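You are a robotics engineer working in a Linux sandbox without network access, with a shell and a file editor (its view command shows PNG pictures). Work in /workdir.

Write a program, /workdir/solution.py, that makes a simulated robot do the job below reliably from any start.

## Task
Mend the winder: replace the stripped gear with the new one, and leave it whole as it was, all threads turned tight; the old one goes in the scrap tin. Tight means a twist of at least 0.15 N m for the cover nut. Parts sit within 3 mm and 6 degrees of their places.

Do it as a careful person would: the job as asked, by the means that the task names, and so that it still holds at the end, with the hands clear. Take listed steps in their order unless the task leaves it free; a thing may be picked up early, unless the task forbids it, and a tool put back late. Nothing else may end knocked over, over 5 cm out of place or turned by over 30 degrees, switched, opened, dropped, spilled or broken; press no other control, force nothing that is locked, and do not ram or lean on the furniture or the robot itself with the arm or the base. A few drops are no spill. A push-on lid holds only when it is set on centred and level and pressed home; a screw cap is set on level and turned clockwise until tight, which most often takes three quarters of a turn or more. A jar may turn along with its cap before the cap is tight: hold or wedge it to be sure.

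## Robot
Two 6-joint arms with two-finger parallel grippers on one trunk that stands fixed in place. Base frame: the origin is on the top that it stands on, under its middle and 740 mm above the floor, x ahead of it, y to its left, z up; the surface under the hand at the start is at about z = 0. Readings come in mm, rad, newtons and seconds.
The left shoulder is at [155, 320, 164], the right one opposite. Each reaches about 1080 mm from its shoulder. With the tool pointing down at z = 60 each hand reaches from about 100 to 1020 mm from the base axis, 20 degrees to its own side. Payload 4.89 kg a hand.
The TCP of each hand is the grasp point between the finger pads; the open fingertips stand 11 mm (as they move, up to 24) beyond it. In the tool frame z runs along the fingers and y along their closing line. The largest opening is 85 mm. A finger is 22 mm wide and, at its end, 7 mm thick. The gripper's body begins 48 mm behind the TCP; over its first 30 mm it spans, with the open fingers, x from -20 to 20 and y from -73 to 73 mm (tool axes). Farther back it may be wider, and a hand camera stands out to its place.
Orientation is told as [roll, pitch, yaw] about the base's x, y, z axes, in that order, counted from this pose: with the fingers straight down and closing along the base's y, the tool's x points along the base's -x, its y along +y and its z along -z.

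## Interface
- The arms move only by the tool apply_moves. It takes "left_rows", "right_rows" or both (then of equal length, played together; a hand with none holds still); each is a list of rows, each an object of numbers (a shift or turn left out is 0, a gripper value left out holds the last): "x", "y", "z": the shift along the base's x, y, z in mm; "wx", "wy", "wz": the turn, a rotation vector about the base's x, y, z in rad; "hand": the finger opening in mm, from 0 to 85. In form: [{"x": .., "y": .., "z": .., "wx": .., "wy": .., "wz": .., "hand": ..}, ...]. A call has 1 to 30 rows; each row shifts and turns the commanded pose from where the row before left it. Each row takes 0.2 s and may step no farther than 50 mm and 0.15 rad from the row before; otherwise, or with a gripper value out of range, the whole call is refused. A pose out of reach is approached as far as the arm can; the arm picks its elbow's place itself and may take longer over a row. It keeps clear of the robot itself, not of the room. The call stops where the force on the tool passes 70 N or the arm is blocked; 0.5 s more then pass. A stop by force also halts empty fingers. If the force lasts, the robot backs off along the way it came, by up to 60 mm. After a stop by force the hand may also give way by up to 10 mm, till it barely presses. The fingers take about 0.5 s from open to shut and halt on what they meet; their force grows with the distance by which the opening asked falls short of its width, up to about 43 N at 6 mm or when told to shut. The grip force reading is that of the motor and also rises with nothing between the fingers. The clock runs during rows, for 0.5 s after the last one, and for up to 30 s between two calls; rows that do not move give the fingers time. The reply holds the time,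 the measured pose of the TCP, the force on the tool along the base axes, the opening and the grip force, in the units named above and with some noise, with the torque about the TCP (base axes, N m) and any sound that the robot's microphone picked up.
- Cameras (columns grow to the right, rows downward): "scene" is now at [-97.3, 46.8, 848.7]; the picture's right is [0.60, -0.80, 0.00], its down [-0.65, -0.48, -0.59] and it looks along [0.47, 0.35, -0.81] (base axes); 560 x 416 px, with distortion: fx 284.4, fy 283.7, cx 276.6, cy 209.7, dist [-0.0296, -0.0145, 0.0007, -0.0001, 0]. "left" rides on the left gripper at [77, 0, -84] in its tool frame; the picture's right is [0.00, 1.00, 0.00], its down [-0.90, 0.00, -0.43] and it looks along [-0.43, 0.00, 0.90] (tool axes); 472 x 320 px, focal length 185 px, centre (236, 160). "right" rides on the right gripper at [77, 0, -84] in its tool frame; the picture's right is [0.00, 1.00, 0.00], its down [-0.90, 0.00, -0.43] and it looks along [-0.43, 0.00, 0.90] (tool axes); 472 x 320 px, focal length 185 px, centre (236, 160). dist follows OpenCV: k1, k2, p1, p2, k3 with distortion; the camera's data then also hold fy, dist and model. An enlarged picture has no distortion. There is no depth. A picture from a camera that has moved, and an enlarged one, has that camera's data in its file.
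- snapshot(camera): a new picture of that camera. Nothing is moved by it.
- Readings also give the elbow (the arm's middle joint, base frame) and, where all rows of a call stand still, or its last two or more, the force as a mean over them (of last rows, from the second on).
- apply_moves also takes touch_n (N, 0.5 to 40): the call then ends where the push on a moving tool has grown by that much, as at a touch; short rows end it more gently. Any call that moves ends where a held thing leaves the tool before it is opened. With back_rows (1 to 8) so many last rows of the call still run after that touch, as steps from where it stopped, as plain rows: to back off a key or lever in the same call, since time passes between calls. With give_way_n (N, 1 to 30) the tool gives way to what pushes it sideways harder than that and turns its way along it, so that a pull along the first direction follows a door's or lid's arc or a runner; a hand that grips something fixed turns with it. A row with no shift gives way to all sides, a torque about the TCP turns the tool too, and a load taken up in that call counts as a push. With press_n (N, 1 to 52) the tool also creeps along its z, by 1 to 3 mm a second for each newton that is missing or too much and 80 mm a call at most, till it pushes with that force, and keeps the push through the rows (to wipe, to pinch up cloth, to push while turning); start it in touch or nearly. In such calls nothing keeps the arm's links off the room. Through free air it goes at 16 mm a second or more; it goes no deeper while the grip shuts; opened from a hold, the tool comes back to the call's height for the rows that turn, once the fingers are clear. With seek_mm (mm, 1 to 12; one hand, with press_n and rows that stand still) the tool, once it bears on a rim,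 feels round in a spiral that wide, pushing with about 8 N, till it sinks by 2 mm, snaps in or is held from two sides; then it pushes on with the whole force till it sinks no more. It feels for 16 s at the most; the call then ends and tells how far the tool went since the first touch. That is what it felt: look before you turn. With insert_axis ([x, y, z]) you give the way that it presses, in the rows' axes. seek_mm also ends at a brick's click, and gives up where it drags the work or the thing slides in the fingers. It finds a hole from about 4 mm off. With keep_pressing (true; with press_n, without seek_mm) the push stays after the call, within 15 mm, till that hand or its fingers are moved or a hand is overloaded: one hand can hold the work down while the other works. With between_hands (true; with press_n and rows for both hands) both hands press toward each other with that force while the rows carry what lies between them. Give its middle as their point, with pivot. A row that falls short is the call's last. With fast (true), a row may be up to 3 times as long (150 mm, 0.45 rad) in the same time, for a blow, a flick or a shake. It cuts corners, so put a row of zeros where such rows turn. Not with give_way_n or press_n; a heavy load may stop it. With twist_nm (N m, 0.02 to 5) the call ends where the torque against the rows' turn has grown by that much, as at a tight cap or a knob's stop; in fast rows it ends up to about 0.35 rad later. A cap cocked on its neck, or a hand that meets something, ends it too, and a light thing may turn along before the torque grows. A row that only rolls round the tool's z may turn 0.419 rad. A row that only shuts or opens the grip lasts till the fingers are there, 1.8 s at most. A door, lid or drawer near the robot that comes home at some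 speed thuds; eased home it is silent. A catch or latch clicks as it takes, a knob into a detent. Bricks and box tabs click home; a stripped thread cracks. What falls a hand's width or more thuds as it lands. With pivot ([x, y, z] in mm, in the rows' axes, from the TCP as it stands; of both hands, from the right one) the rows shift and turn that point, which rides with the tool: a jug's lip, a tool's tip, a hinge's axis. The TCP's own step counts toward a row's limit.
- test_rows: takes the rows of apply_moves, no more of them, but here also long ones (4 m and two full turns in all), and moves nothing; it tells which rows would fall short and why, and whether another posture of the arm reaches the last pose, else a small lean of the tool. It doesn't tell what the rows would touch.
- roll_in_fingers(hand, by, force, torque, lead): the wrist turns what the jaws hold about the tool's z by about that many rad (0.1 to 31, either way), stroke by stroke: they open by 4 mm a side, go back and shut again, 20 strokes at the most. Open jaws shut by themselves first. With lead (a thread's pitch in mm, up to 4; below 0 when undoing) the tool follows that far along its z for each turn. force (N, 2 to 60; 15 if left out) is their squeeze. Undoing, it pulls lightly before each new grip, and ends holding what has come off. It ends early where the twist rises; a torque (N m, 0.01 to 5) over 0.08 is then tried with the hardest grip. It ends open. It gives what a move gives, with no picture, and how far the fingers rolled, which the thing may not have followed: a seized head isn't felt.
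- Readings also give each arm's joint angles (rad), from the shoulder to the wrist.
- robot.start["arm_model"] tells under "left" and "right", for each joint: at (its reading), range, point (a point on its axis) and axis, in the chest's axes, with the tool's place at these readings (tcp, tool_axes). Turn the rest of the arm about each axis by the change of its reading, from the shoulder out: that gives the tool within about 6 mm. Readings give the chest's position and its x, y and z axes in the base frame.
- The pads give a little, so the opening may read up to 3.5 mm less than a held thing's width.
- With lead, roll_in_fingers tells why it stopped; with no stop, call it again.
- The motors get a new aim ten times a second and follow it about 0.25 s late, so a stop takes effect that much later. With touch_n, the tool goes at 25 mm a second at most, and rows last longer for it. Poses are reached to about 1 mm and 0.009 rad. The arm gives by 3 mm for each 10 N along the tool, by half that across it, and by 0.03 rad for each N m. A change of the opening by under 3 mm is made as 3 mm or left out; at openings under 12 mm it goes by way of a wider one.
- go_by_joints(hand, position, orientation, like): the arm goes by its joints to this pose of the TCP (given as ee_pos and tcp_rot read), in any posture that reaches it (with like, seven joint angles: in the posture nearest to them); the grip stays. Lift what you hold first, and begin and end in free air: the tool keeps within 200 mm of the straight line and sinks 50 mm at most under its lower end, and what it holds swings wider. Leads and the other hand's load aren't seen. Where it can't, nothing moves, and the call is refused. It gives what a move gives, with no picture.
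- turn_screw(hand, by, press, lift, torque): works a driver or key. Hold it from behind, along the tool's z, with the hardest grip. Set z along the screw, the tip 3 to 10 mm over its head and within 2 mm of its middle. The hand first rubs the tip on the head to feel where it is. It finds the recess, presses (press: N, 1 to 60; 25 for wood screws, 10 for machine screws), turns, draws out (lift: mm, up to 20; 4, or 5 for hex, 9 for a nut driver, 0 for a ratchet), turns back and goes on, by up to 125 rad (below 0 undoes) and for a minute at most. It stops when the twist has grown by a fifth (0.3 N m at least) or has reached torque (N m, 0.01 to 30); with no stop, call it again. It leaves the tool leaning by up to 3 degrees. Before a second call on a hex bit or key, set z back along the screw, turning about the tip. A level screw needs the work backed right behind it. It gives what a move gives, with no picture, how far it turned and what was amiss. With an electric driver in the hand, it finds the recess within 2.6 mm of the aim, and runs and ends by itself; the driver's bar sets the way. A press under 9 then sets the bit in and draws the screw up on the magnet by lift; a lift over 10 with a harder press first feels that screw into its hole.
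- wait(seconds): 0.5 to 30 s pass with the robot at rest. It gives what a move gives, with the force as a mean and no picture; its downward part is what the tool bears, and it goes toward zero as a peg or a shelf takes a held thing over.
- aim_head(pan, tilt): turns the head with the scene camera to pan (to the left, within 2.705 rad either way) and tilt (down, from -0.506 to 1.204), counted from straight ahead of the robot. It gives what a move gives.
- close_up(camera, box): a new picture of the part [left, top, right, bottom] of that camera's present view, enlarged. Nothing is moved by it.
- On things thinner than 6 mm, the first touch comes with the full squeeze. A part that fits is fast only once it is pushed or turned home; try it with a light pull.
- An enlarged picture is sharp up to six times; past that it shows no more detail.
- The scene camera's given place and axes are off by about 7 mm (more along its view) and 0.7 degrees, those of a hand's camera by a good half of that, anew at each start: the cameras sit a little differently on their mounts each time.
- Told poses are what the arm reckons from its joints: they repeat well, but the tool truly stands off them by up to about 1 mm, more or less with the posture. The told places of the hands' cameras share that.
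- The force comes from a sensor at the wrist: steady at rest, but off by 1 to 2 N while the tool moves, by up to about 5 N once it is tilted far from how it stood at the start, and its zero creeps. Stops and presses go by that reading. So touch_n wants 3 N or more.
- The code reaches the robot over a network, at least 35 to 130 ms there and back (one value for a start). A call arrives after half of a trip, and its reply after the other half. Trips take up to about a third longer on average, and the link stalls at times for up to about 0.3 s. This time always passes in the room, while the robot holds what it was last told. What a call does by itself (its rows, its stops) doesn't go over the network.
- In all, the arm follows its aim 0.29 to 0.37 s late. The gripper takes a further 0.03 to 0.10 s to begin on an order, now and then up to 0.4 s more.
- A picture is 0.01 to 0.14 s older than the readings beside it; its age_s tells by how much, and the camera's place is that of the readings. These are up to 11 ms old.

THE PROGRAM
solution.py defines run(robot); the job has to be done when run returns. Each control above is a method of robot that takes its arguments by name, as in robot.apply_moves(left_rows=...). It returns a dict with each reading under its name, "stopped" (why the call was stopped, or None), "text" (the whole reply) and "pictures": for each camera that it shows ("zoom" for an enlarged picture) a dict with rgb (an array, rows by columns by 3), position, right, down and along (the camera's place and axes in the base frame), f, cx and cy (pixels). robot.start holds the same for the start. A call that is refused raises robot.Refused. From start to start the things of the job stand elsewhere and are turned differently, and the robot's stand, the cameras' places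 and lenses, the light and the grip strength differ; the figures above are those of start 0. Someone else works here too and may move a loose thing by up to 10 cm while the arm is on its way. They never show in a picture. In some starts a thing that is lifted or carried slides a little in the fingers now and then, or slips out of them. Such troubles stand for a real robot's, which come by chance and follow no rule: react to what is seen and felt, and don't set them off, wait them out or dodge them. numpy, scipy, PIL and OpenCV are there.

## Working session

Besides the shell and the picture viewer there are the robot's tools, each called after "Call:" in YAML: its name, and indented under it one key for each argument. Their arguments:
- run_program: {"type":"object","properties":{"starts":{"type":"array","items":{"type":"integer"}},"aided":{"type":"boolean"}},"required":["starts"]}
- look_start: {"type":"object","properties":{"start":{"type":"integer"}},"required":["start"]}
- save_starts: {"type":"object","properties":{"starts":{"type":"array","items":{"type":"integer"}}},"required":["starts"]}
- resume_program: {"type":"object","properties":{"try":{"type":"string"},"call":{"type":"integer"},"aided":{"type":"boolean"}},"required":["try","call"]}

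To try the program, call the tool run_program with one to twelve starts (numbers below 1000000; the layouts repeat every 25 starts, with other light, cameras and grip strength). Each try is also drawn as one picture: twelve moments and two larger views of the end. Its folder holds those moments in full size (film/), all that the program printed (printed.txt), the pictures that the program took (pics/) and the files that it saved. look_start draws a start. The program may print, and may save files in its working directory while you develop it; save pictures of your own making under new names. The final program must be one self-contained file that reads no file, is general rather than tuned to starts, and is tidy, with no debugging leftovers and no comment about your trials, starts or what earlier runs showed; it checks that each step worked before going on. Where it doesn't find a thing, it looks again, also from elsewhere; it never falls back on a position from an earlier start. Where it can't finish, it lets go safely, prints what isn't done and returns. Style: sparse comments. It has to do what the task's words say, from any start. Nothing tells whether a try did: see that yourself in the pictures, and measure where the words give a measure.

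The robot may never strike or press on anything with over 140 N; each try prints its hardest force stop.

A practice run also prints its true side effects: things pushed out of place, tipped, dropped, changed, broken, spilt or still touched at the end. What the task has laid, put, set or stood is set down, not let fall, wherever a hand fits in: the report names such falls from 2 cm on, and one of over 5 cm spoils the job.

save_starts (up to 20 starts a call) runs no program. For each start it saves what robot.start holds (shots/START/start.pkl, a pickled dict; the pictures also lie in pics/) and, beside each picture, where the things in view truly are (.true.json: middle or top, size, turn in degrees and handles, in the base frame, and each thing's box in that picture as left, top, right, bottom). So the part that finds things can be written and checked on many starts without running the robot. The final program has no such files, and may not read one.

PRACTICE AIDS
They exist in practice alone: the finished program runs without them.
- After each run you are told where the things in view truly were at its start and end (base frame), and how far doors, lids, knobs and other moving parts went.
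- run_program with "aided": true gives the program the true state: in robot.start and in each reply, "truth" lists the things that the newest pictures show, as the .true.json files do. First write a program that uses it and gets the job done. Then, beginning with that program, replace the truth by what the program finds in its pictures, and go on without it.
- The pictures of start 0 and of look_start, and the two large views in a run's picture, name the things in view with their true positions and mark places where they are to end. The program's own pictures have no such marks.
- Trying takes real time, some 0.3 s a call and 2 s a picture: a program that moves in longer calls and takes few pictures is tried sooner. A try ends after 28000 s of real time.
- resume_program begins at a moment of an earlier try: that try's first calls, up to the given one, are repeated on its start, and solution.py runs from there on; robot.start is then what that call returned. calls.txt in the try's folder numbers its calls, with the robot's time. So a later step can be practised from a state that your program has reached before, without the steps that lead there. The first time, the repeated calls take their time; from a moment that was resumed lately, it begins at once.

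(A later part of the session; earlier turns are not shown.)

```bash
cd /workdir && cat dev/p2.py dev/p3.py
```

```text
def search(form, view, level, centre, radius, turning, others=(), count=3):
    """Upright frames at this height around `centre` where the picture has the most of the shape's edges."""
    size = np.linalg.norm(form.edges[:, :2], axis=1).max()
    cell = min(4.0, max(1.2, size / 22, radius / 130))
    n, pad = int(radius / cell), int(size / cell) + 2
    steps = np.arange(-n - pad, n + pad + 1) * cell
    grid = np.stack(np.meshgrid(centre[0] + steps, centre[1] + steps, indexing="ij"), -1)
    model = form.edges[::max(1, len(form.edges) // 90)]
    layers, layer_of = np.unique(model[:, [2, 6, 7, 8]], axis=0, return_inverse=True)
    roof, slopes = view.roof_with(others), []
    px = cell * view.f[0] / max(np.linalg.norm(view.place - (*centre[:2], level)), 50)
    image = cv2.GaussianBlur(view.rgb, (0, 0), max(0.4, px / 2))
    for z, *tint in layers:
        uv = view.project(np.dstack([grid, np.full(grid.shape[:2], level + z)]))
        plan = cv2.GaussianBlur(sample(image, uv) @ np.float32(tint), (0, 0), 1.0)
        shown = cv2.erode((sample(roof, uv, 999) < level + z - 1).astype(np.uint8), np.ones((5, 5)))
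        slope = np.array(np.gradient(plan))
        slopes.append(-slope * shown / (np.hypot(*slope) + 4))
    best, best_yaw = np.full((2 * n + 1,) * 2, -1.0, np.float32), np.zeros((2 * n + 1,) * 2)
    for yaw in np.arange(0, 2 * np.pi, 2.5 * cell / size) if turning else (0.0,):
        axes, score = turn(UP * yaw)[:2, :2], np.zeros_like(best)
        cells = np.round(model[:, :2] @ axes.T / cell).astype(int) + pad
        for (i, j), (nx, ny), layer in zip(cells, np.float32(model[:, 3:5] @ axes.T), layer_of.ravel()):
            window = slopes[layer][:, i:i + 2 * n + 1, j:j + 2 * n + 1]
            score += window[0] * nx + window[1] * ny
        best_yaw[score > best] = yaw
        best = np.maximum(best, score)
    found = []
    for _ in range(count):
        i, j = np.unravel_index(np.argmax(best), best.shape)
        if best[i, j] < 0.15 * len(model):
            break
        found.append(flat(*grid[i + pad, j + pad], level, best_yaw[i, j]))
        cv2.circle(best, (int(j), int(i)), int(15 / cell), -1.0, -1)
    return found


# The parts; each has its origin at the middle of its underside, the winder and the cover on the gear's axis

PITCH, STUD_X = 1.25, 54.0
WINDER = shape(
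    [rectangle(69.2, -149.2, 108.7, 16.3, TEAL, 16, 45), ring(55.8, 28.2, (0, -0.4, -0.6), (0, -80), 10, blur=1.3),
     ring(2.8, 40.7, LIGHT, (0, -80), n=16), ring(8, 19.6, AMBER, n=40)],
    [brick((-69.5, 69.5), (-149.5, 109.5), (0, 17)), drum(55, 20, 30, (0, -80)), drum(9.5, 30, 40, (0, -80)),
     drum(9, 32, 72, (0, -122)), drum(3.3, 21, 40), drum(15, 20, 31, (0, 40)), drum(5, 31, 66, (0, 40)),
     np.vstack([drum(2, 18, 19, (0, 95)), drum(2, 100, 105, (0, 105))]), drum(9, 103, 111, (0, 113))]
    + [block for x in (-STUD_X, STUD_X) for block in (drum(8, 18, 43, (x, 0)), drum(4, 43, 57, (x, 0)))])
COVER = shape(
    [rectangle(67.8, -21.05, 55.75, 5, LIGHT), ring(4.6, 5, DARK, (-STUD_X, 0), n=20), ring(4.6, 5, DARK, (STUD_X, 0), n=20)],
    [brick((-68, 68), (-21, 56), (0, 5)), brick((-6, 6), (-18, 5), (5, 23))])
NUT = shape([ring(13.3, 17.8, DARK, n=80, lobe=0.46)], [drum(13.5, 0, 19)])
HELD_NUT = shape([ring(13.3, 17.8, DARK, drop=-1, n=80, lobe=0.46), ring(11.4, 20, DARK, n=80, lobe=0.46)], NUT.blocks)
CORE = shape([ring(27.7, 4.2, RED, drop=3), ring(14.9, 74.5, RED, drop=-1, n=30)], [drum(28, 0, 5), drum(18.5, 6, 76, top=14.5)])
NEW_GEAR, OLD_GEAR = (
    shape([ring(24.9, 10.2, tint, drop=10, blur=1.8), ring(4.1, 22, DARK, n=30)], [drum(25, 0, 10), drum(9.4, 11.5, 22)])
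    for tint in (WHITE, AMBER))
TIN = shape(
    [rectangle(58.7, -47.5, 47.5, 23.5, DARK, 8, corner=14)],
    [brick((-58, 58), (-48, 48), (0, 4))] + [brick((s * 53, s * 59), (-48, 48), (0, 24)) for s in (-1, 1)]
    + [brick((-58, 58), (s * 43, s * 49), (0, 24)) for s in (-1, 1)])


def skin(blocks, spacing=6.0):
    """Points all over the surface of convex blocks."""
    points = []
    for block in blocks:
        for corners in block[ConvexHull(block).simplices]:
            n = math.ceil(np.linalg.norm(corners - np.roll(corners, 1, 0), axis=1).max() / spacing * 1.5)
            points.append(np.array([(i, j, n - i - j) for i in range(n + 1) for j in range(n + 1 - i)]) @ corners / n)
    points = np.vstack(points)
    return points[np.unique(np.round(points / spacing), axis=0, return_index=True)[1]]


class Part:
    """A thing, where it is (`local`, in the frame of what it is `on`), its seat on the winder and how it is gripped."""

    def __init__(self, name, form, seat=None, width=0.0, pinch=(0, 0, 0), entry=0.0, round_=True, held_form=None):
        self.name, self.form, self.held_form, self.round = name, form, held_form or form, round_
        self.seat, self.width, self.pinch, self.entry = seat, width, np.array(pinch, float), entry
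        self.points = skin(form.blocks, 5.0)
        self.height = self.points[:, 2].max()
        self.radius = np.linalg.norm(self.points[:, :2], axis=1).max()
        self.on, self.local, self.lost = None, None, False

    @property
    def frame(self):
        return self.local if self.on is None else self.on.frame @ self.local

    def place(self, frame, on=None):
        self.on, self.local = on, frame if on is None else np.linalg.inv(on.frame) @ frame

    @property
    def blocks(self):
        frame = self.frame
        return [put(frame, block) for block in self.form.blocks]


def moved(form, frame):
    model = form.edges.copy()
    model[:, :3], model[:, 3:6] = put(frame, model[:, :3]), model[:, 3:6] @ frame[:3, :3].T
    return Shape(model, [put(frame, block) for block in form.blocks])


def joined(base, parts):
    """One shape of a base and the parts on their seats."""
    forms = [base] + [moved(part.form, part.seat) for part in parts]
    return shape([form.edges for form in forms], [block for form in forms for block in form.blocks])


class Table:
    """Where the table was seen bare, and points on everything unknown that stands on it."""

    CELL = 5.0

    def __init__(self, views, known, centre, foot):
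        steps = np.arange(-520, 521, self.CELL)
        self.corner = centre + steps[0]
        grid = np.stack(np.meshgrid(centre[0] + steps, centre[1] + steps, 0.0, indexing="ij"), -1)[:, :, 0]
        bare, taken = np.zeros((2, *grid.shape[:2]), bool)
        for view in views:
            uv = view.project(grid)
            shown = sample(cv2.dilate(view.roof_with(known), np.ones((9, 9))), uv, 999) < -9
            shown &= np.linalg.norm(grid[..., :2] - view.place[:2], axis=2) < 1.8 * view.place[2]
            like = sample(view.bare, uv, 0) > 0
            bare |= shown & like
            taken |= shown & ~like
        self.room = cv2.distanceTransform(bare.astype(np.uint8), cv2.DIST_L2, 5) * self.CELL
        taken &= ~bare & (np.linalg.norm(grid[..., :2] - foot, axis=2) > 290) & (grid[..., 0] > foot[0] + 60)
        taken = cv2.morphologyEx(taken.astype(np.uint8), cv2.MORPH_OPEN, np.ones((5, 5)))
        grid[..., 2] = np.minimum(cv2.distanceTransform(taken, cv2.DIST_L2, 5) * self.CELL * 3, 275)
        self.points = grid[taken > 0]

    def room_at(self, xy):
        cell = np.clip(np.round((xy - self.corner) / self.CELL).astype(int), 0, len(self.room) - 1)
        return self.room[cell[..., 0], cell[..., 1]]


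# The arms; a hand's frame is upright when its fingers point down, with the camera on its -x side

FLIP = pose(axes=DOWN)
STILL = {"z": 0.0}


class Snag(Exception):
    """A step did not work out."""


class Slip(Snag):
    """The held part left the fingers."""


def raised(frame, by):
    return pose(frame[:3, 3] + UP * by, frame[:3, :3])


def lean_of(frame):
    axis = np.cross(UP, frame[:3, 2])
    return axis * tilt_of(frame) / max(np.linalg.norm(axis), 1e-9)


def wrapped(angle):
    return (angle + math.pi) % (2 * math.pi) - math.pi


def apart(a, b):
    return np.linalg.norm(a[:3, 3] - b[:3, 3])


def row(a, b):
    spin = Rotation.from_matrix(b[:3, :3] @ a[:3, :3].T).as_rotvec()
    return dict(zip(("x", "y", "z", "wx", "wy", "wz"), map(float, np.r_[b[:3, 3] - a[:3, 3], spin])))


def rows_along(frames):
    return [row(a, b) for a, b in zip(frames, frames[1:])]


@functools.lru_cache(maxsize=None)
def hand_points(gap):
    body = [drum(42, -150, -75), drum(50, -290, -150), brick((30, 98), (-23, 23), (-125, -74))]
    return np.vstack([skin(finger_blocks(gap), 7.0), skin(body, 13.0)]) @ DOWN


class Arm:
    def __init__(self, robot, side):
        self.robot, self.side, self.reply = robot, side, robot.start
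        model = robot.start["arm_model"][side]
        self.foot = np.add(robot.start["chest position"], model["point"][0])[:2]
        self.offset = np.dot(np.subtract(model["tcp"], model["point"][0]), model["axis"][1])
        self.wrist_limit = model["range"][-1][1] - 0.12
        self.aim, self.load = self.frame, None

    def read(self, key):
        return np.array(self.reply[f"{self.side}_{key}"], float)

    @property
    def frame(self):
        return pose(self.read("ee_pos"), Rotation.from_euler("xyz", self.read("tcp_rot")).as_matrix())

    @property
    def gap(self):
        return float(self.read("finger_gap"))

    @property
    def wrist(self):
        return self.read("joint angles")[-1]

    def wrist_at(self, frame):
        """The wrist's reading at this pose, give or take whole turns."""
        def swing(at):
            x, y = at[:2, 3] - self.foot
            return math.atan2(y, x) - math.asin(np.clip(self.offset / math.hypot(x, y), -1, 1))
        return wrapped(self.wrist + yaw_of(frame) - yaw_of(self.frame) - swing(frame) + swing(self.frame))

    def between(self, a, b, step=48.0, angle=0.145):
        """Poses after a up to b, turning the way round that the wrist allows."""
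        spin = wrapped(yaw_of(b) - yaw_of(a))
        spin += 2 * math.pi * round((self.wrist_at(b) - self.wrist_at(a) - spin) / (2 * math.pi))
        lean, bend = lean_of(a), lean_of(b) - lean_of(a)
        n = max(1, math.ceil(apart(a, b) / step), math.ceil((abs(spin) + np.linalg.norm(bend)) / angle))
        return [pose(a[:3, 3] + t * (b - a)[:3, 3], turn(lean + t * bend) @ turn(UP * (yaw_of(a) + t * spin)))
                for t in np.arange(1, n + 1) / n]

    def path(self, stops, step=48.0, angle=0.145):
        frames = [self.aim]
        for stop in stops:
            if not np.allclose(stop, frames[-1], atol=1e-4):
                frames += self.between(frames[-1], stop, step, angle)
        return frames

    def can_reach(self, stops):
        rows = rows_along(self.path(stops, 150.0, 0.6))
        if any(abs(self.wrist_at(stop)) > self.wrist_limit + 0.04 for stop in stops) or len(rows) > 30:
            return False
        try:
            return "every row is in reach" in self.robot.test_rows(**{self.side + "_rows": rows or [STILL]})["text"]
        except self.robot.Refused:
            return False

    def play(self, rows, free=True, **options):
        """Plays rows; tells whether they were stopped. `free` says that the hand touches nothing fixed."""
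        for first in range(0, len(rows), 30):
            chunk = rows[first:first + 30]
            if self.follow(self.robot.apply_moves(**{self.side + "_rows": chunk}, **options), chunk, free):
                return True
        return False

    def follow(self, reply, rows, free):
        """Keeps track of the commanded pose, which the rows count from."""
        self.reply = reply
        for r in rows:
            shift, spin = [r.get(k, 0) for k in "xyz"], [r.get(k, 0) for k in ("wx", "wy", "wz")]
            self.aim = pose(self.aim[:3, 3] + shift, turn(spin) @ self.aim[:3, :3])
        error = np.array(list(row(self.aim, self.frame).values()))
        astray = free and (np.linalg.norm(error[:3]) > 3 or np.linalg.norm(error[3:]) > 0.03)
        share = 1.0 if reply["stopped"] or astray else 0.5 if free else 0.0
        self.aim = pose(self.aim[:3, 3] + share * error[:3], turn(share * error[3:]) @ self.aim[:3, :3])
        if self.load and (self.gap < self.load.width - 5 or "left the tool" in (reply["stopped"] or "")):
            raise Slip(f"the {self.load.name} left the fingers")
        return bool(reply["stopped"])

    def move(self, stops, opening=None, step=48.0):
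        rows = rows_along(self.path(stops, step)) + [STILL]
        if opening is not None:
            rows[0] = dict(rows[0], hand=opening)
        if self.play(rows) or apart(self.frame, stops[-1]) > 6:
            raise Snag(f"the {self.side} arm did not get where it was sent")

    def lift(self, by, step=25.0):
        self.move([raised(self.aim, by)], step=step)

    def settle(self, goal):
        """Takes up what is left of the way by the measured pose."""
        for _ in range(4):
            error = row(self.frame, goal)
            if math.hypot(error["x"], error["y"]) < 0.3 and abs(error["z"]) < 2 and abs(error["wz"]) < 0.005:
                return
            if apart(self.frame, goal) > 8 or np.linalg.norm([error[k] for k in ("wx", "wy", "wz")]) > 0.1:
                self.move([goal], step=25.0)
            else:
                self.play([error, STILL])

    def feel(self, rise, force=4.0, free=True):
        """Goes straight up or down till it meets something; tells whether it did."""
        n = math.ceil(abs(rise) / 4)
        return self.play([{"z": rise / n}] * n, free, touch_n=force)

    def grip(self, opening):
        self.play([{"hand": opening}], free=False)
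```

```bash
cd /workdir && cat dev/p4.py
```

```text
# Looking and getting about

SAFE_HEIGHT = 340.0
LOOKOUTS = ((300, 200, 0.0), (340, 0, 0.0), (400, 420, 0.0), (260, 60, QUARTER), (330, 300, -QUARTER))
COARSE, FINE = (8, 6, 4, 3, 2, 1.5), (5, 3, 2, 1.3, 1.2)


class Bench:
    def __init__(self, robot):
        self.robot = robot
        self.hand, self.helper = Arm(robot, "left"), Arm(robot, "right")
        self.mount, self.gain, self.table = np.zeros(6), 1.0, None
        self.camera = View(robot.start["pictures"]["left"], self.mount, self.hand.frame @ FLIP, self.hand.gap)
        self.eye = np.linalg.inv(self.hand.frame) @ self.camera.told
        self.winder, self.tin = Part("winder", WINDER, round_=False), Part("scrap tin", TIN, round_=False)
        self.old = Part("stripped gear", OLD_GEAR, flat(0, 0, 20), 18.8, (0, 0, 13), 20)
        self.new = Part("new gear", NEW_GEAR, flat(0, 0, 20), 18.8, (0, 0, 13), 20)
        self.cover = Part("cover", COVER, flat(0, 0, 43), 12.0, (0, -7, 9), 23, round_=False)
        self.nuts = [Part("nut", NUT, flat(x, 0, 48), 26.2, (0, 0, 4.5), 9, held_form=HELD_NUT) for x in (STUD_X, -STUD_X)]
        self.core = Part("core", CORE, flat(0, 40, 52), 33.1, (0, 0, 28), 14)
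        self.parts = [self.winder, self.tin, self.old, self.new, self.cover, *self.nuts, self.core]

    def known(self, *but):
        return [part for part in self.parts if part.local is not None and not part.lost and part not in but]

    def look(self, part=None):
        """A picture from the left hand, enlarged on the part if one is given."""
        zoom = 1.0
        if part is not None:
            q = put(np.linalg.inv(self.hand.frame @ self.eye) @ part.frame, part.points)
            uv = q[:, :2] / np.maximum(q[:, 2:], 20) * self.camera.f + self.camera.centre
            size = np.array(self.camera.rgb.shape[1::-1], float)
            zoom = min(5.0, *(size / (np.ptp(uv, axis=0) + 34)))
        if zoom < 1.2:
            picture = self.robot.snapshot(camera="left")["pictures"]["left"]
        else:
            half = size / zoom / 2
            middle = np.clip((uv.min(0) + uv.max(0)) / 2, half + 0.01, size - half - 0.01)
            picture = self.robot.close_up(camera="left", box=[*map(float, np.r_[middle - half, middle + half])])["pictures"]["zoom"]
        return View(picture, self.mount, camera_frame(picture) @ np.linalg.inv(self.eye) @ FLIP, self.hand.gap, self.gain)

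    def setting(self, part):
        """The part's shape with what rides on it, and the blocks of everything else."""
        riders = [other for other in self.known() if other.on is part]
        blocks = part.form.blocks + [put(other.local, block) for other in riders for block in other.form.blocks]
        return Shape(part.form.edges, blocks), [block for other in self.known(part, *riders) for block in other.blocks]

    def spread(self, part, depth=0.0, tilt=0.0):
        return [8, 8, depth, tilt, tilt, 0.3 if part in self.nuts or not part.round else 0]

    def sight(self, part, views=None):
        """Looks whether the part is about where it is thought to be, and corrects its place."""
        form, others = self.setting(part)
        frame, share, seen = fit(form, part.frame, views or [self.look(part)], self.spread(part), FINE, others)
        if share < 0.6 or seen < 0.15:
            return False
        part.place(frame, part.on)
        return True

    def find(self, part, views, centre, radius, form=None):
        """Searches pictures for the part standing on the table."""
        own, others = self.setting(part)
        form, best, best_share = form or own, None, 0.6
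        for view in views:
            for start in search(form, view, 0.0, centre, radius, not part.round, others):
                frame, share, seen = fit(form, start, [view], self.spread(part), COARSE, others)
                around = view.project(put(frame, ring(part.radius + 14, 0, DARK)[None, :, :3]))
                open_ = sample(view.roof_with(others), around, 999) < -9
                if share > best_share and seen > 0.35 and open_.any() and sample(view.bare, around, 0)[open_].mean() > 0.45:
                    best, best_share = frame, share
        if best is None:
            return False
        if part.round and part.local is not None:
            best = flat(*best[:3, 3], yaw_of(part.frame))
        part.place(best)
        part.lost = False
        return True

    def gauge(self, arm, opening, skip=None):
        """A function that tells how far the hand and its load are from everything else at a pose."""
        things = [put(part.frame, part.points) for part in self.known(skip, arm.load)]
        tree = cKDTree(np.vstack([self.table.points, *things]))
        points = hand_points(round(opening))
        if arm.load and arm.load is not skip:
            points = np.vstack([points, put(arm.load.local, arm.load.points)])

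        def clearance(frame):
            world = put(frame, points)
            return min(tree.query(world, distance_upper_bound=20)[0].min(), 20, 4 * world[:, 2].min())
        return clearance

    def route(self, arm, goal, opening, then=()):
        """Stops of a low, clear way to the goal from which the arm can go on to `then`; None if there is none."""
        clearance, start = self.gauge(arm, opening), arm.aim
        ends = [(end, clearance(end)) for end in (start, goal)]

        def clear(frames):
            for at in frames:
                need = min(room + np.linalg.norm((at - end)[:2, 3]) / 2 + 30 * np.abs(at - end)[:3, :3].max() for end, room in ends)
                if clearance(at) < min(need, 16) - 2:
                    return False
            return True

        if clear(arm.between(start, goal, 12)) and arm.can_reach([goal, *then]):
            return [goal]
        middle = (start + goal)[:2, 3] / 2 - arm.foot
        wide = arm.foot + middle * max(1.0, 340 / np.linalg.norm(middle))
        for detour, least in ((False, 0), (True, 0), (True, 170)):
            for z in np.arange(max(start[2, 3], goal[2, 3], least), SAFE_HEIGHT + 80, 12):
                up, over = raised(start, z - start[2, 3]), raised(goal, z - goal[2, 3])
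                across = [up] + [pose((*wide, z), end[:3, :3]) for end in (start, goal) if detour] + [over]
                if clear(frame for a, b in zip(across, across[1:]) for frame in arm.between(a, b, 15)):
                    if min(map(clearance, arm.between(over, goal, 10))) > min(4, ends[1][1] - 1) and arm.can_reach([*across, goal, *then]):
                        return [*across, goal]
                    break
        return None

    def approach(self, goals, rise=0.0, opening=None, skip=None, arm=None):
        """Goes to `rise` above the best of the (cost, pose) goals that is clear and in reach; returns that pose."""
        arm = arm or self.hand
        gap = arm.gap if opening is None else opening
        clearance, ranked = self.gauge(arm, gap, skip or arm.load), []
        for cost, goal in goals:
            room, out = clearance(goal), goal[:2, 3] - arm.foot
            cramped = max(0.0, (250 - np.linalg.norm(out)) / 200 - goal[:2, 2] @ out / np.linalg.norm(out))
            if room > 2 and abs(arm.wrist_at(goal)) < arm.wrist_limit:
                cost += 4 * tilt_of(goal) + 0.15 * abs(arm.wrist_at(goal) - arm.wrist) + max(0, 15 - room) / 3 + 8 * cramped
                ranked.append((cost, goal))
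        for _, goal in sorted(ranked, key=lambda option: option[0])[:40]:
            stops = self.route(arm, raised(goal, rise), gap, [goal])
            if stops:
                arm.move(stops, opening)
                return goal
        raise Snag("no clear way was found")

    def look_down_on(self, point, height, yaw):
        """Brings the camera over a point, at this yaw or the nearest that can be had."""
        ahead = 77 - 0.14 * (height + 84 - point[2])
        self.approach([(abs(by) + more / 60, flat(*point[:2], height + more, yaw + by) @ flat(ahead, 0))
                       for by in np.arange(-3, 4) * 0.5 for more in (0, 60, 130)], opening=None if self.hand.load else 85)

    def look_out(self, x, y, yaw):
        self.hand.move([raised(self.hand.aim, max(0, SAFE_HEIGHT - self.hand.aim[2, 3])), flat(x, y, SAFE_HEIGHT, yaw)],
                       None if self.hand.load else 85)
        return self.look()

    def rest_helper(self):
        aim = self.helper.aim
        self.helper.move([raised(aim, max(0, SAFE_HEIGHT - aim[2, 3])), flat(380, -340, SAFE_HEIGHT)])

    def survey(self):
        """Finds the winder, learns how the camera sits from three views of it, then finds the gear and the tin."""
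        fitted = [self.cover, *self.nuts, self.core]
        whole = joined(WINDER, fitted)
        for lookout in LOOKOUTS:
            raw = self.look_out(*lookout).rgb / self.gain
            self.gain = TABLE_COLOUR / np.maximum(np.median(raw[10:170, 90:380].reshape(-1, 3), axis=0), 10)
            views = [self.look()]
            if self.find(self.winder, views, lookout, 300, whole):
                break
        else:
            raise Snag("the winder was not found")
        for part in [self.old, *fitted]:
            part.on, part.local = self.winder, part.seat
        self.map_table(views)
        for yaw in (QUARTER, 0, -QUARTER):
            self.look_down_on(self.cover.frame[:3, 3], 190, yaw)
            views += [self.look(), self.look(self.cover)]
        frame, share, _ = fit(whole, self.winder.frame, views, [20, 20, 0, 0, 0, 0.2], (12, *COARSE, 1.2, 1.2), mount=self.mount)
        if share < 0.7:
            self.mount[:] = 0
            raise Snag("the views of the winder did not agree")
        self.winder.place(frame)
        for part in (self.new, self.tin):
            if not self.find(part, views[:1], frame[:2, 3], 420):
                self.locate(part)
        self.map_table(views[:1] + views[1::2])

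    def map_table(self, views):
        self.table = Table(views, [block for part in self.known() for block in part.blocks], self.winder.frame[:2, 3], self.hand.foot)

    def locate(self, part):
        """Finds a part that is not where it was: first from above its last place, then from the lookouts."""
        if part.local is not None:
            last = part.frame[:3, 3] * (1, 1, 0)
            for height, yaw, radius in ((170, yaw_of(self.hand.aim), 130), (240, QUARTER, 220), (240, -QUARTER, 220)):
                self.look_down_on(last, height + (part is self.winder) * 50, yaw)
                if part.on is self.winder and not part.lost:
                    views = [self.look()]
                    if (self.sight(self.winder, views) or self.find(self.winder, views, last, 200)) and self.sight(part):
                        return
                if self.find(part, [self.look()], last, radius):
                    return
        for lookout in LOOKOUTS:
            if self.find(part, [self.look_out(*lookout)], lookout, 380):
                return
        raise Snag(f"the {part.name} was not found")
```

```bash
cd /workdir && cat dev/p5.py
```

```text
# The job

LEAD = PITCH / (2 * math.pi)
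THREAD = 6.7
LIGHT_GRIP, FREE_GRIP = 23.0, 34.0
TIGHT = 0.3
NUDGES = [(0.0, 0.0)] + [(r * math.cos(a), r * math.sin(a)) for r, n in ((0.9, 4), (1.8, 8)) for a in np.arange(n) * 2 * math.pi / n]


class Mender(Bench):
    def grasps(self, part, yaw):
        """(cost, hand pose in the part's frame) for the ways to grip it."""
        turns = np.arange(-5, 7) * math.pi / 6 if part.round else (0.0, math.pi)
        pitches = (0.0,) if part.on is self.winder else (0.0, 0.15, -0.15, 0.3, -0.3, 0.45, -0.45)
        for by in turns:
            for pitch in pitches:
                tips = flat(*part.pinch + UP * 7 * abs(math.sin(pitch)), yaw + by) @ pose(axes=turn((0, pitch, 0)))
                yield 0.3 * abs(by), tips @ flat(-4 * np.sign(pitch), 0, fingertip(part.width))

    def line_up(self, part, yaw, only=False):
        """Brings the open fingers over the part and watches that it is really there; returns the grip's pose."""
        rise = part.height - part.pinch[2] + 12
        for _ in range(5):
            frame = part.frame
            goals = [(cost, frame @ grasp) for cost, grasp in self.grasps(part, yaw) if not (only and cost)]
            goal = self.approach(goals, rise, part.width + 20, part)
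            for _ in range(2):
                if not self.sight(part):
                    self.locate(part)
                    break
                shift = apart(part.frame, frame)
                goal = pose(goal[:3, 3] + (part.frame - frame)[:3, 3], goal[:3, :3]) if part.round else part.frame @ np.linalg.inv(frame) @ goal
                frame = part.frame
                if shift > 8:
                    break
                self.hand.settle(raised(goal, rise))
                self.hand.play([STILL])
            else:
                if shift < 1:
                    return goal
        raise Snag(f"the {part.name} did not stay put")

    def close_on(self, part, goal):
        hand = self.hand
        hand.settle(raised(goal, hand.aim[2, 3] - goal[2, 3]))
        if hand.feel(goal[2, 3] - hand.aim[2, 3], 5):
            raise Snag(f"the fingers met something over the {part.name}")
        hand.settle(goal)
        hand.grip(0)
        if abs(hand.gap - part.width) > 2.5:
            raise Snag(f"the fingers did not get the {part.name}")

    def hold(self, part):
        """Notes that the part now rides in the fingers, which have centred it between them."""
        part.place(part.frame, self.hand)
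        part.local[1, 3] -= put(part.local, part.pinch)[1]
        self.hand.load = part

    def check_hold(self, part):
        """Measures how the part lies in the fingers, for it may have slid."""
        view = self.look(part)
        hand = view.tool @ FLIP
        centre = pose(put(part.local, part.pinch))
        offset = np.linalg.inv(centre) @ part.local
        form = moved(part.held_form, offset)
        spread = [3, 0.4, 3, 0.003, 0.02, 0.3 if part in self.nuts else 0 if part.round else 0.04]
        starts = [flat(x, 0, z) for x, z in ((0, 0), (2.5, 0), (-2.5, 0), (5, 0), (-5, 0))]
        if part in self.nuts:
            starts = [start @ flat(0, 0, 0, by) for start in starts for by in (0, 0.21, -0.21)]
        tries = [fit(form, hand @ centre @ start, [view], spread, (2.5, 2, 1.5, 1, 1)) for start in starts]
        frame, share, _ = max(tries, key=lambda t: t[1] - 0.01 * apart(t[0], hand @ centre))
        if share > 0.45:
            part.local = np.linalg.inv(hand) @ frame @ offset
        return share > 0.45

    def take(self, part):
        """Gets the part into the fingers, off its seat if it is there, and lifts it."""
        if part.lost:
            self.locate(part)
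        seated = part.on is self.winder and np.linalg.norm((part.local - part.seat)[:2, 3]) < 4
        yaw = -QUARTER if part is self.core else QUARTER
        if part.round and part is not self.core:
            yaw = (yaw + yaw_of(self.winder.frame) if seated else yaw_of(self.hand.aim)) - yaw_of(part.frame)
        goal = self.line_up(part, yaw, seated and part is self.core)
        if seated and part in self.nuts:
            self.unscrew(part, goal)
        else:
            self.close_on(part, goal)
            if seated and part is self.core:
                self.pull_core()
            else:
                self.hold(part)
        lift = part.seat[2, 3] + part.entry + 10 - part.frame[2, 3] if seated else 20
        if self.hand.feel(max(lift, 1), 8):
            self.let_go()
            raise Snag(f"the {part.name} is stuck")

    def pull_core(self):
        """Pulls the core off while the right hand holds the winder down by the cover's tab."""
        hand, helper = self.hand, self.helper
        grip = np.linalg.inv(hand.frame) @ self.core.frame
        press = self.cover.frame @ pose((0, -7, 23), turn((0.55, 0, 0))) @ flat(0, 0, fingertip(0))
        back = raised(press, 12) @ flat(0, 0, 90)
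        self.approach([(0, back)], opening=0, arm=helper)
        try:
            helper.move([raised(press, 12)], step=30)
            if not helper.feel(-18, 5):
                raise Snag("the right hand did not find the cover's tab")
            helper.play([{"z": -5.0}, STILL], free=False)
            start = hand.frame[2, 3]
            for _ in range(6):
                up, down = [{"z": 2.0}] * 2, [{"z": -1.2}] * 2
                reply = self.robot.apply_moves(left_rows=up, right_rows=down)
                hand.follow(reply, up, False), helper.follow(reply, down, False)
                if "pop" in reply["text"] or (hand.frame[2, 3] > start + 6 and abs(hand.read("force")[2]) < 4):
                    break
                if reply["stopped"]:
                    raise Snag("the core does not come off")
            else:
                raise Snag("the core does not come off")
            self.core.on, self.core.local, hand.load = hand, grip, self.core
        finally:
            if hand.load is None:
                hand.grip(self.core.width + 14)
            helper.play([{"z": max(0.0, raised(press, 12)[2, 3] - helper.aim[2, 3])}], free=False)
            helper.move([back], step=30)
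            self.approach([(0, flat(380, -340, SAFE_HEIGHT))], arm=helper)

    def sweep(self, goal):
        """The wrist readings between which the hand can roll at this pose."""
        hand, now = self.hand, self.hand.wrist_at(goal)
        inward = (hand.foot - goal[:2, 3]) / np.linalg.norm(hand.foot - goal[:2, 3])
        goal, ends = pose(goal[:3, 3] + (*inward * 4, 0), goal[:3, :3]), []
        for way in (-1, 1):
            whole = hand.wrist_limit - 0.03 - way * now
            for span in np.arange(whole, 0, -0.25):
                n = math.ceil(span / 0.25)
                if hand.can_reach([goal @ flat(0, 0, 0, way * span * k / n) for k in range(n + 1)]):
                    ends.append(now + way * (span if span == whole else span - 0.1))
                    break
            else:
                ends.append(now)
        if ends[1] - ends[0] < 0.8:
            raise Snag("the wrist has no room to turn the nut")
        return ends

    def roll(self, to, opening=None, lead=0.0, step=0.41, **options):
        """Rolls the wrist to a reading, following the thread by `lead`; returns the angle and whether it was stopped."""
        before = self.hand.wrist
        n = max(1, math.ceil(abs(to - before) / step))
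        rows = [{"wz": float(to - before) / n, "z": float(to - before) / n * lead}] * n
        stopped = self.hand.play([{"hand": opening}] * (opening is not None) + rows, free=not lead, **options)
        return self.hand.wrist - before, stopped

    def unscrew(self, nut, goal):
        hand = self.hand
        low, high = self.sweep(goal)
        self.roll(low)
        self.close_on(nut, pose(goal[:3, 3], turn(UP * yaw_of(hand.aim))))
        stiff = True
        while nut.local[2, 3] < nut.seat[2, 3] + THREAD + 3:
            angle, stopped = self.roll(high, 0 if stiff else LIGHT_GRIP, LEAD)
            if stopped or abs(hand.gap - nut.width) > 3:
                raise Snag("the nut did not turn")
            nut.local = raised(nut.local, angle * LEAD)
            stiff = abs(hand.read("moment")[2]) > 0.12
            if nut.local[2, 3] > nut.seat[2, 3] + THREAD - 2.5:
                grip = np.linalg.inv(hand.frame) @ nut.frame
                if not hand.feel(5, 5, free=False):
                    nut.on, nut.local, hand.load = hand, flat(*grip[:3, 3], math.pi / 10), nut
                    hand.grip(0)
                    return
            self.roll(low, FREE_GRIP)
        raise Snag("the nut does not come off")

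    def let_go(self, on=None):
        hand, part = self.hand, self.hand.load
        part.place(part.frame, on)
        hand.load = None
        hand.grip(part.width + 14)
        hand.lift(part.height - part.pinch[2] + 14)

    def set_down(self, part, goal, floor):
        """Lowers the part from over the goal till it bears, and lets go if that is on the floor."""
        touched = self.hand.feel(goal[2, 3] - self.hand.aim[2, 3] - 8)
        if not touched or abs(put(part.frame, part.points)[:, 2].min() - floor) > 6:
            raise Snag(f"the {part.name} did not come to stand")
        self.let_go()
        part.place(flat(*part.frame[:2, 3], floor, yaw_of(part.frame)))

    def parking(self, part):
        """Free places on the table for the part, near the hand and well within its reach."""
        steps = np.arange(-400, 401, 20.0)
        spots = np.stack(np.meshgrid(steps, steps), -1).reshape(-1, 2) + self.winder.frame[:2, 3]
        things = np.vstack([put(other.frame, other.points) for other in self.known(part)] + [self.table.points])
        tall = things[things[:, 2] > 60]
        gap, tall_gap = (cKDTree(points[:, :2]).query(spots)[0] - part.radius for points in (things, tall))
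        reach = np.linalg.norm(spots - self.hand.foot, axis=1)
        usable = (self.table.room_at(spots) > part.radius + 10) & (gap > 25) & (reach > 290) & (reach < 640) & (spots[:, 0] > 130)
        cost = np.linalg.norm(spots - self.hand.aim[:2, 3], axis=1) / 100 + np.maximum(0, 50 - gap) / 15 + np.maximum(0, 80 - tall_gap) / 30
        if part is self.core:
            cost += np.maximum(0, 90 - gap) / 30
        order = [i for i in np.argsort(cost) if usable[i]]
        return [(cost[i], spots[i]) for i in order[:12] + order[12:100:8]]

    def park(self, part):
        self.check_hold(part)
        loose = np.linalg.inv(part.local)
        goals = [(cost + 0.3 * abs(by), flat(*spot, 0, yaw_of(part.frame) + by) @ loose)
                 for cost, spot in self.parking(part) for by in np.arange(-3, 4) * math.pi / 4]
        self.set_down(part, self.approach(goals, 14), 0.0)
        if not self.sight(part):
            self.locate(part)

    def clear_away(self, part):
        if part.lost:
            self.locate(part)
        if part.on is not None:
            if self.hand.load is not part:
                self.take(part)
            self.park(part)

    def in_tin(self, part):
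        x, y, _ = put(np.linalg.inv(self.tin.frame), part.frame[:3, 3])
        return abs(x) < 40 and abs(y) < 30

    def scrap(self):
        gear, hand = self.old, self.hand
        if hand.load is not gear:
            self.take(gear)
        self.check_hold(gear)
        for _ in range(4):
            tin, goals = self.tin.frame, []
            out = (tin[:2, 3] - hand.foot) / np.linalg.norm(tin[:2, 3] - hand.foot)
            for lean in (0.0, 0.15, 0.3, 0.45):
                for by in np.arange(-3, 5) * math.pi / 4:
                    axes = turn((-out[1] * lean, out[0] * lean, 0)) @ turn(UP * (yaw_of(gear.frame) + by))
                    at = pose((*tin[:2, 3] + out * 8 * (lean > 0), 4 - (gear.points @ axes[2]).min()), axes)
                    goals.append((0.0, at @ np.linalg.inv(gear.local)))
            goal = self.approach(goals, 36)
            if all(self.sight(self.tin) and hand.play([STILL] * 2) is False for _ in range(2)):
                if apart(tin, self.tin.frame) < 6:
                    break
            else:
                self.locate(self.tin)
        else:
            raise Snag("the tin did not stay put")
        self.set_down(gear, goal, 4.0)
        gear.place(gear.frame, self.tin)

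    def offer(self, part, goal, bearing, slack):
        """Lowers the held part onto its pin, feeling about, till it bears no more than `bearing` over its seat."""
        hand, height = self.hand, part.entry + 4
        for nudge in NUDGES:
            hand.settle(pose(goal[:3, 3] + (*nudge, height), goal[:3, :3]))
            touched = hand.feel(bearing - height - 5, free=False)
            height = hand.frame[2, 3] - goal[2, 3]
            if touched and height < bearing + slack:
                return
            if not touched:
                break
            height += 2.5
            hand.play([{"z": 2.5}], free=False)
        raise Snag(f"the {part.name} did not go onto its place")

    def bring(self, part, yaw):
        """Holds the part over its seat and measures both; returns the hand's pose that would seat it."""
        hand, winder = self.hand, self.winder
        if hand.load is not part:
            self.take(part)
        if tilt_of(part.local) > 0.1:
            self.park(part)
            self.take(part)
        for _ in range(4):
            turns = [0.0]
            if part.round and part is not self.core:
                turns = yaw + yaw_of(part.local) + np.arange(-5, 7) * math.pi / 6
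            seats = [part.seat @ flat(0, 0, 0, by) for by in turns]
            goals = [winder.frame @ seat @ np.linalg.inv(part.local) for seat in seats]
            costs = [0.5 * abs(wrapped(yaw_of(goal) - yaw_of(winder.frame) - yaw)) for goal in goals]
            goal = self.approach(zip(costs, goals), part.entry + 10)
            seat, before = next(seat for seat, other in zip(seats, goals) if other is goal), winder.frame
            if not self.sight(winder):
                self.locate(winder)
            elif apart(before, winder.frame) < 5:
                self.check_hold(part)
                return winder.frame @ seat @ np.linalg.inv(part.local)
        raise Snag("the winder did not stay put")

    def lay_in(self, part):
        self.offer(part, self.bring(part, QUARTER), 0.0, 3.0)
        self.let_go(self.winder)
        self.confirm(part)

    def confirm(self, part):
        part.local = part.seat @ flat(0, 0, 0, yaw_of(part.local) * part.round)
        if not self.sight(part) or apart(part.local, part.seat) > 2.5:
            part.lost = True
            raise Snag(f"the {part.name} is not on its seat")

    def screw_on(self, nut):
        hand = self.hand
        goal = self.bring(nut, QUARTER)
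        low, high = self.sweep(raised(goal, 0))
        axis = flat(*put(goal, nut.local[:3, 3]))

        def turned(frame, by):
            return axis @ flat(0, 0, by * LEAD, by) @ np.linalg.inv(axis) @ frame

        angle, _ = self.roll(high)
        self.offer(nut, raised(turned(goal, angle), -angle * LEAD), THREAD, 1.5)
        hand.play([{"z": -1.5}], free=False)
        span = min(high - low, 3.5)
        hand.play(rows_along([turned(hand.aim, -span * t) for t in np.linspace(0, 1, 26)]), free=False)
        if not hand.feel(4, 5, free=False):
            raise Snag("the nut did not catch its thread")
        nut.place(nut.frame, self.winder)
        hand.load, total = None, span
        while total < THREAD / LEAD + 12:
            hand.grip(FREE_GRIP)
            hand.settle(pose((*axis[:2, 3], hand.aim[2, 3]), turn(UP * yaw_of(hand.aim))))
            self.roll(high)
            angle, stopped = self.roll(low, LIGHT_GRIP, LEAD, twist_nm=0.2)
            total -= angle
            if stopped or hand.read("moment")[2] > 0.15:
                break
        self.tighten(low, high)
        hand.grip(FREE_GRIP + 6)
        hand.lift(30)
        if total < THREAD / LEAD - 8:
            nut.local = raised(nut.seat, THREAD - total * LEAD)
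            raise Snag("the nut jammed before it was down")
        self.confirm(nut)

    def tighten(self, low, high):
        hand = self.hand
        for _ in range(4):
            self.roll(min(high, max(hand.wrist, low + 2.0)), FREE_GRIP)
            zero = hand.read("moment")[2]
            hand.grip(0)
            while hand.wrist > low + 0.1:
                twist = hand.read("moment")[2] - zero
                if twist >= TIGHT:
                    return
                by = -0.06 if twist > 0.12 else -0.14
                hand.play([{"wz": by, "z": by * LEAD}, STILL, STILL], free=False)
        raise Snag("the nut does not get tight")

    def push_core_on(self):
        hand, core = self.hand, self.core
        goal = self.bring(core, -QUARTER)
        self.offer(core, goal, 5.0, 4.0)
        for force in (15, 30, 42, 52):
            hand.play([STILL] * 6, free=False, press_n=force)
            hand.aim = hand.frame
            if "click" in hand.reply["text"]:
                break
        self.let_go(self.winder)
        self.confirm(core)

    def regroup(self, snag):
        """Gets the hand free after a step went wrong."""
        hand = self.hand
        if isinstance(snag, Slip):
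            part, hand.load = hand.load, None
            part.place(part.frame)
            part.lost = True
        elif hand.load is None:
            hand.grip(min(85.0, max(hand.gap + 10, 40.0)))
        hand.aim = hand.frame
        hand.feel(min(40.0, max(1.0, SAFE_HEIGHT - hand.aim[2, 3])), 10)

    def attempt(self, step, *args):
        for left in range(5, -1, -1):
            try:
                return step(*args)
            except Snag as snag:
                print(f"Setback: {snag}.")
                if not left:
                    raise
                self.regroup(snag)

    def steps(self):
        far, near = self.nuts
        return [("look over the bench", self.survey), ("take the core off", self.clear_away, self.core),
                ("take the first nut off", self.clear_away, far), ("take the second nut off", self.clear_away, near),
                ("take the cover off", self.clear_away, self.cover), ("put the old gear in the tin", self.scrap),
                ("fit the new gear", self.lay_in, self.new), ("put the cover on", self.lay_in, self.cover),
                ("tighten the first nut", self.screw_on, near), ("tighten the second nut", self.screw_on, far),
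                ("push the core on", self.push_core_on)]


def run(robot):
    mender = Mender(robot)
    steps = mender.steps()
    try:
        mender.rest_helper()
        while steps:
            mender.attempt(*steps[0][1:])
            steps.pop(0)
        mender.hand.lift(100)
        print("The winder is mended.")
    except Snag as snag:
        print(f"Stopped, because {snag}. Not done: " + "; ".join(step[0] for step in steps) + ".")
```

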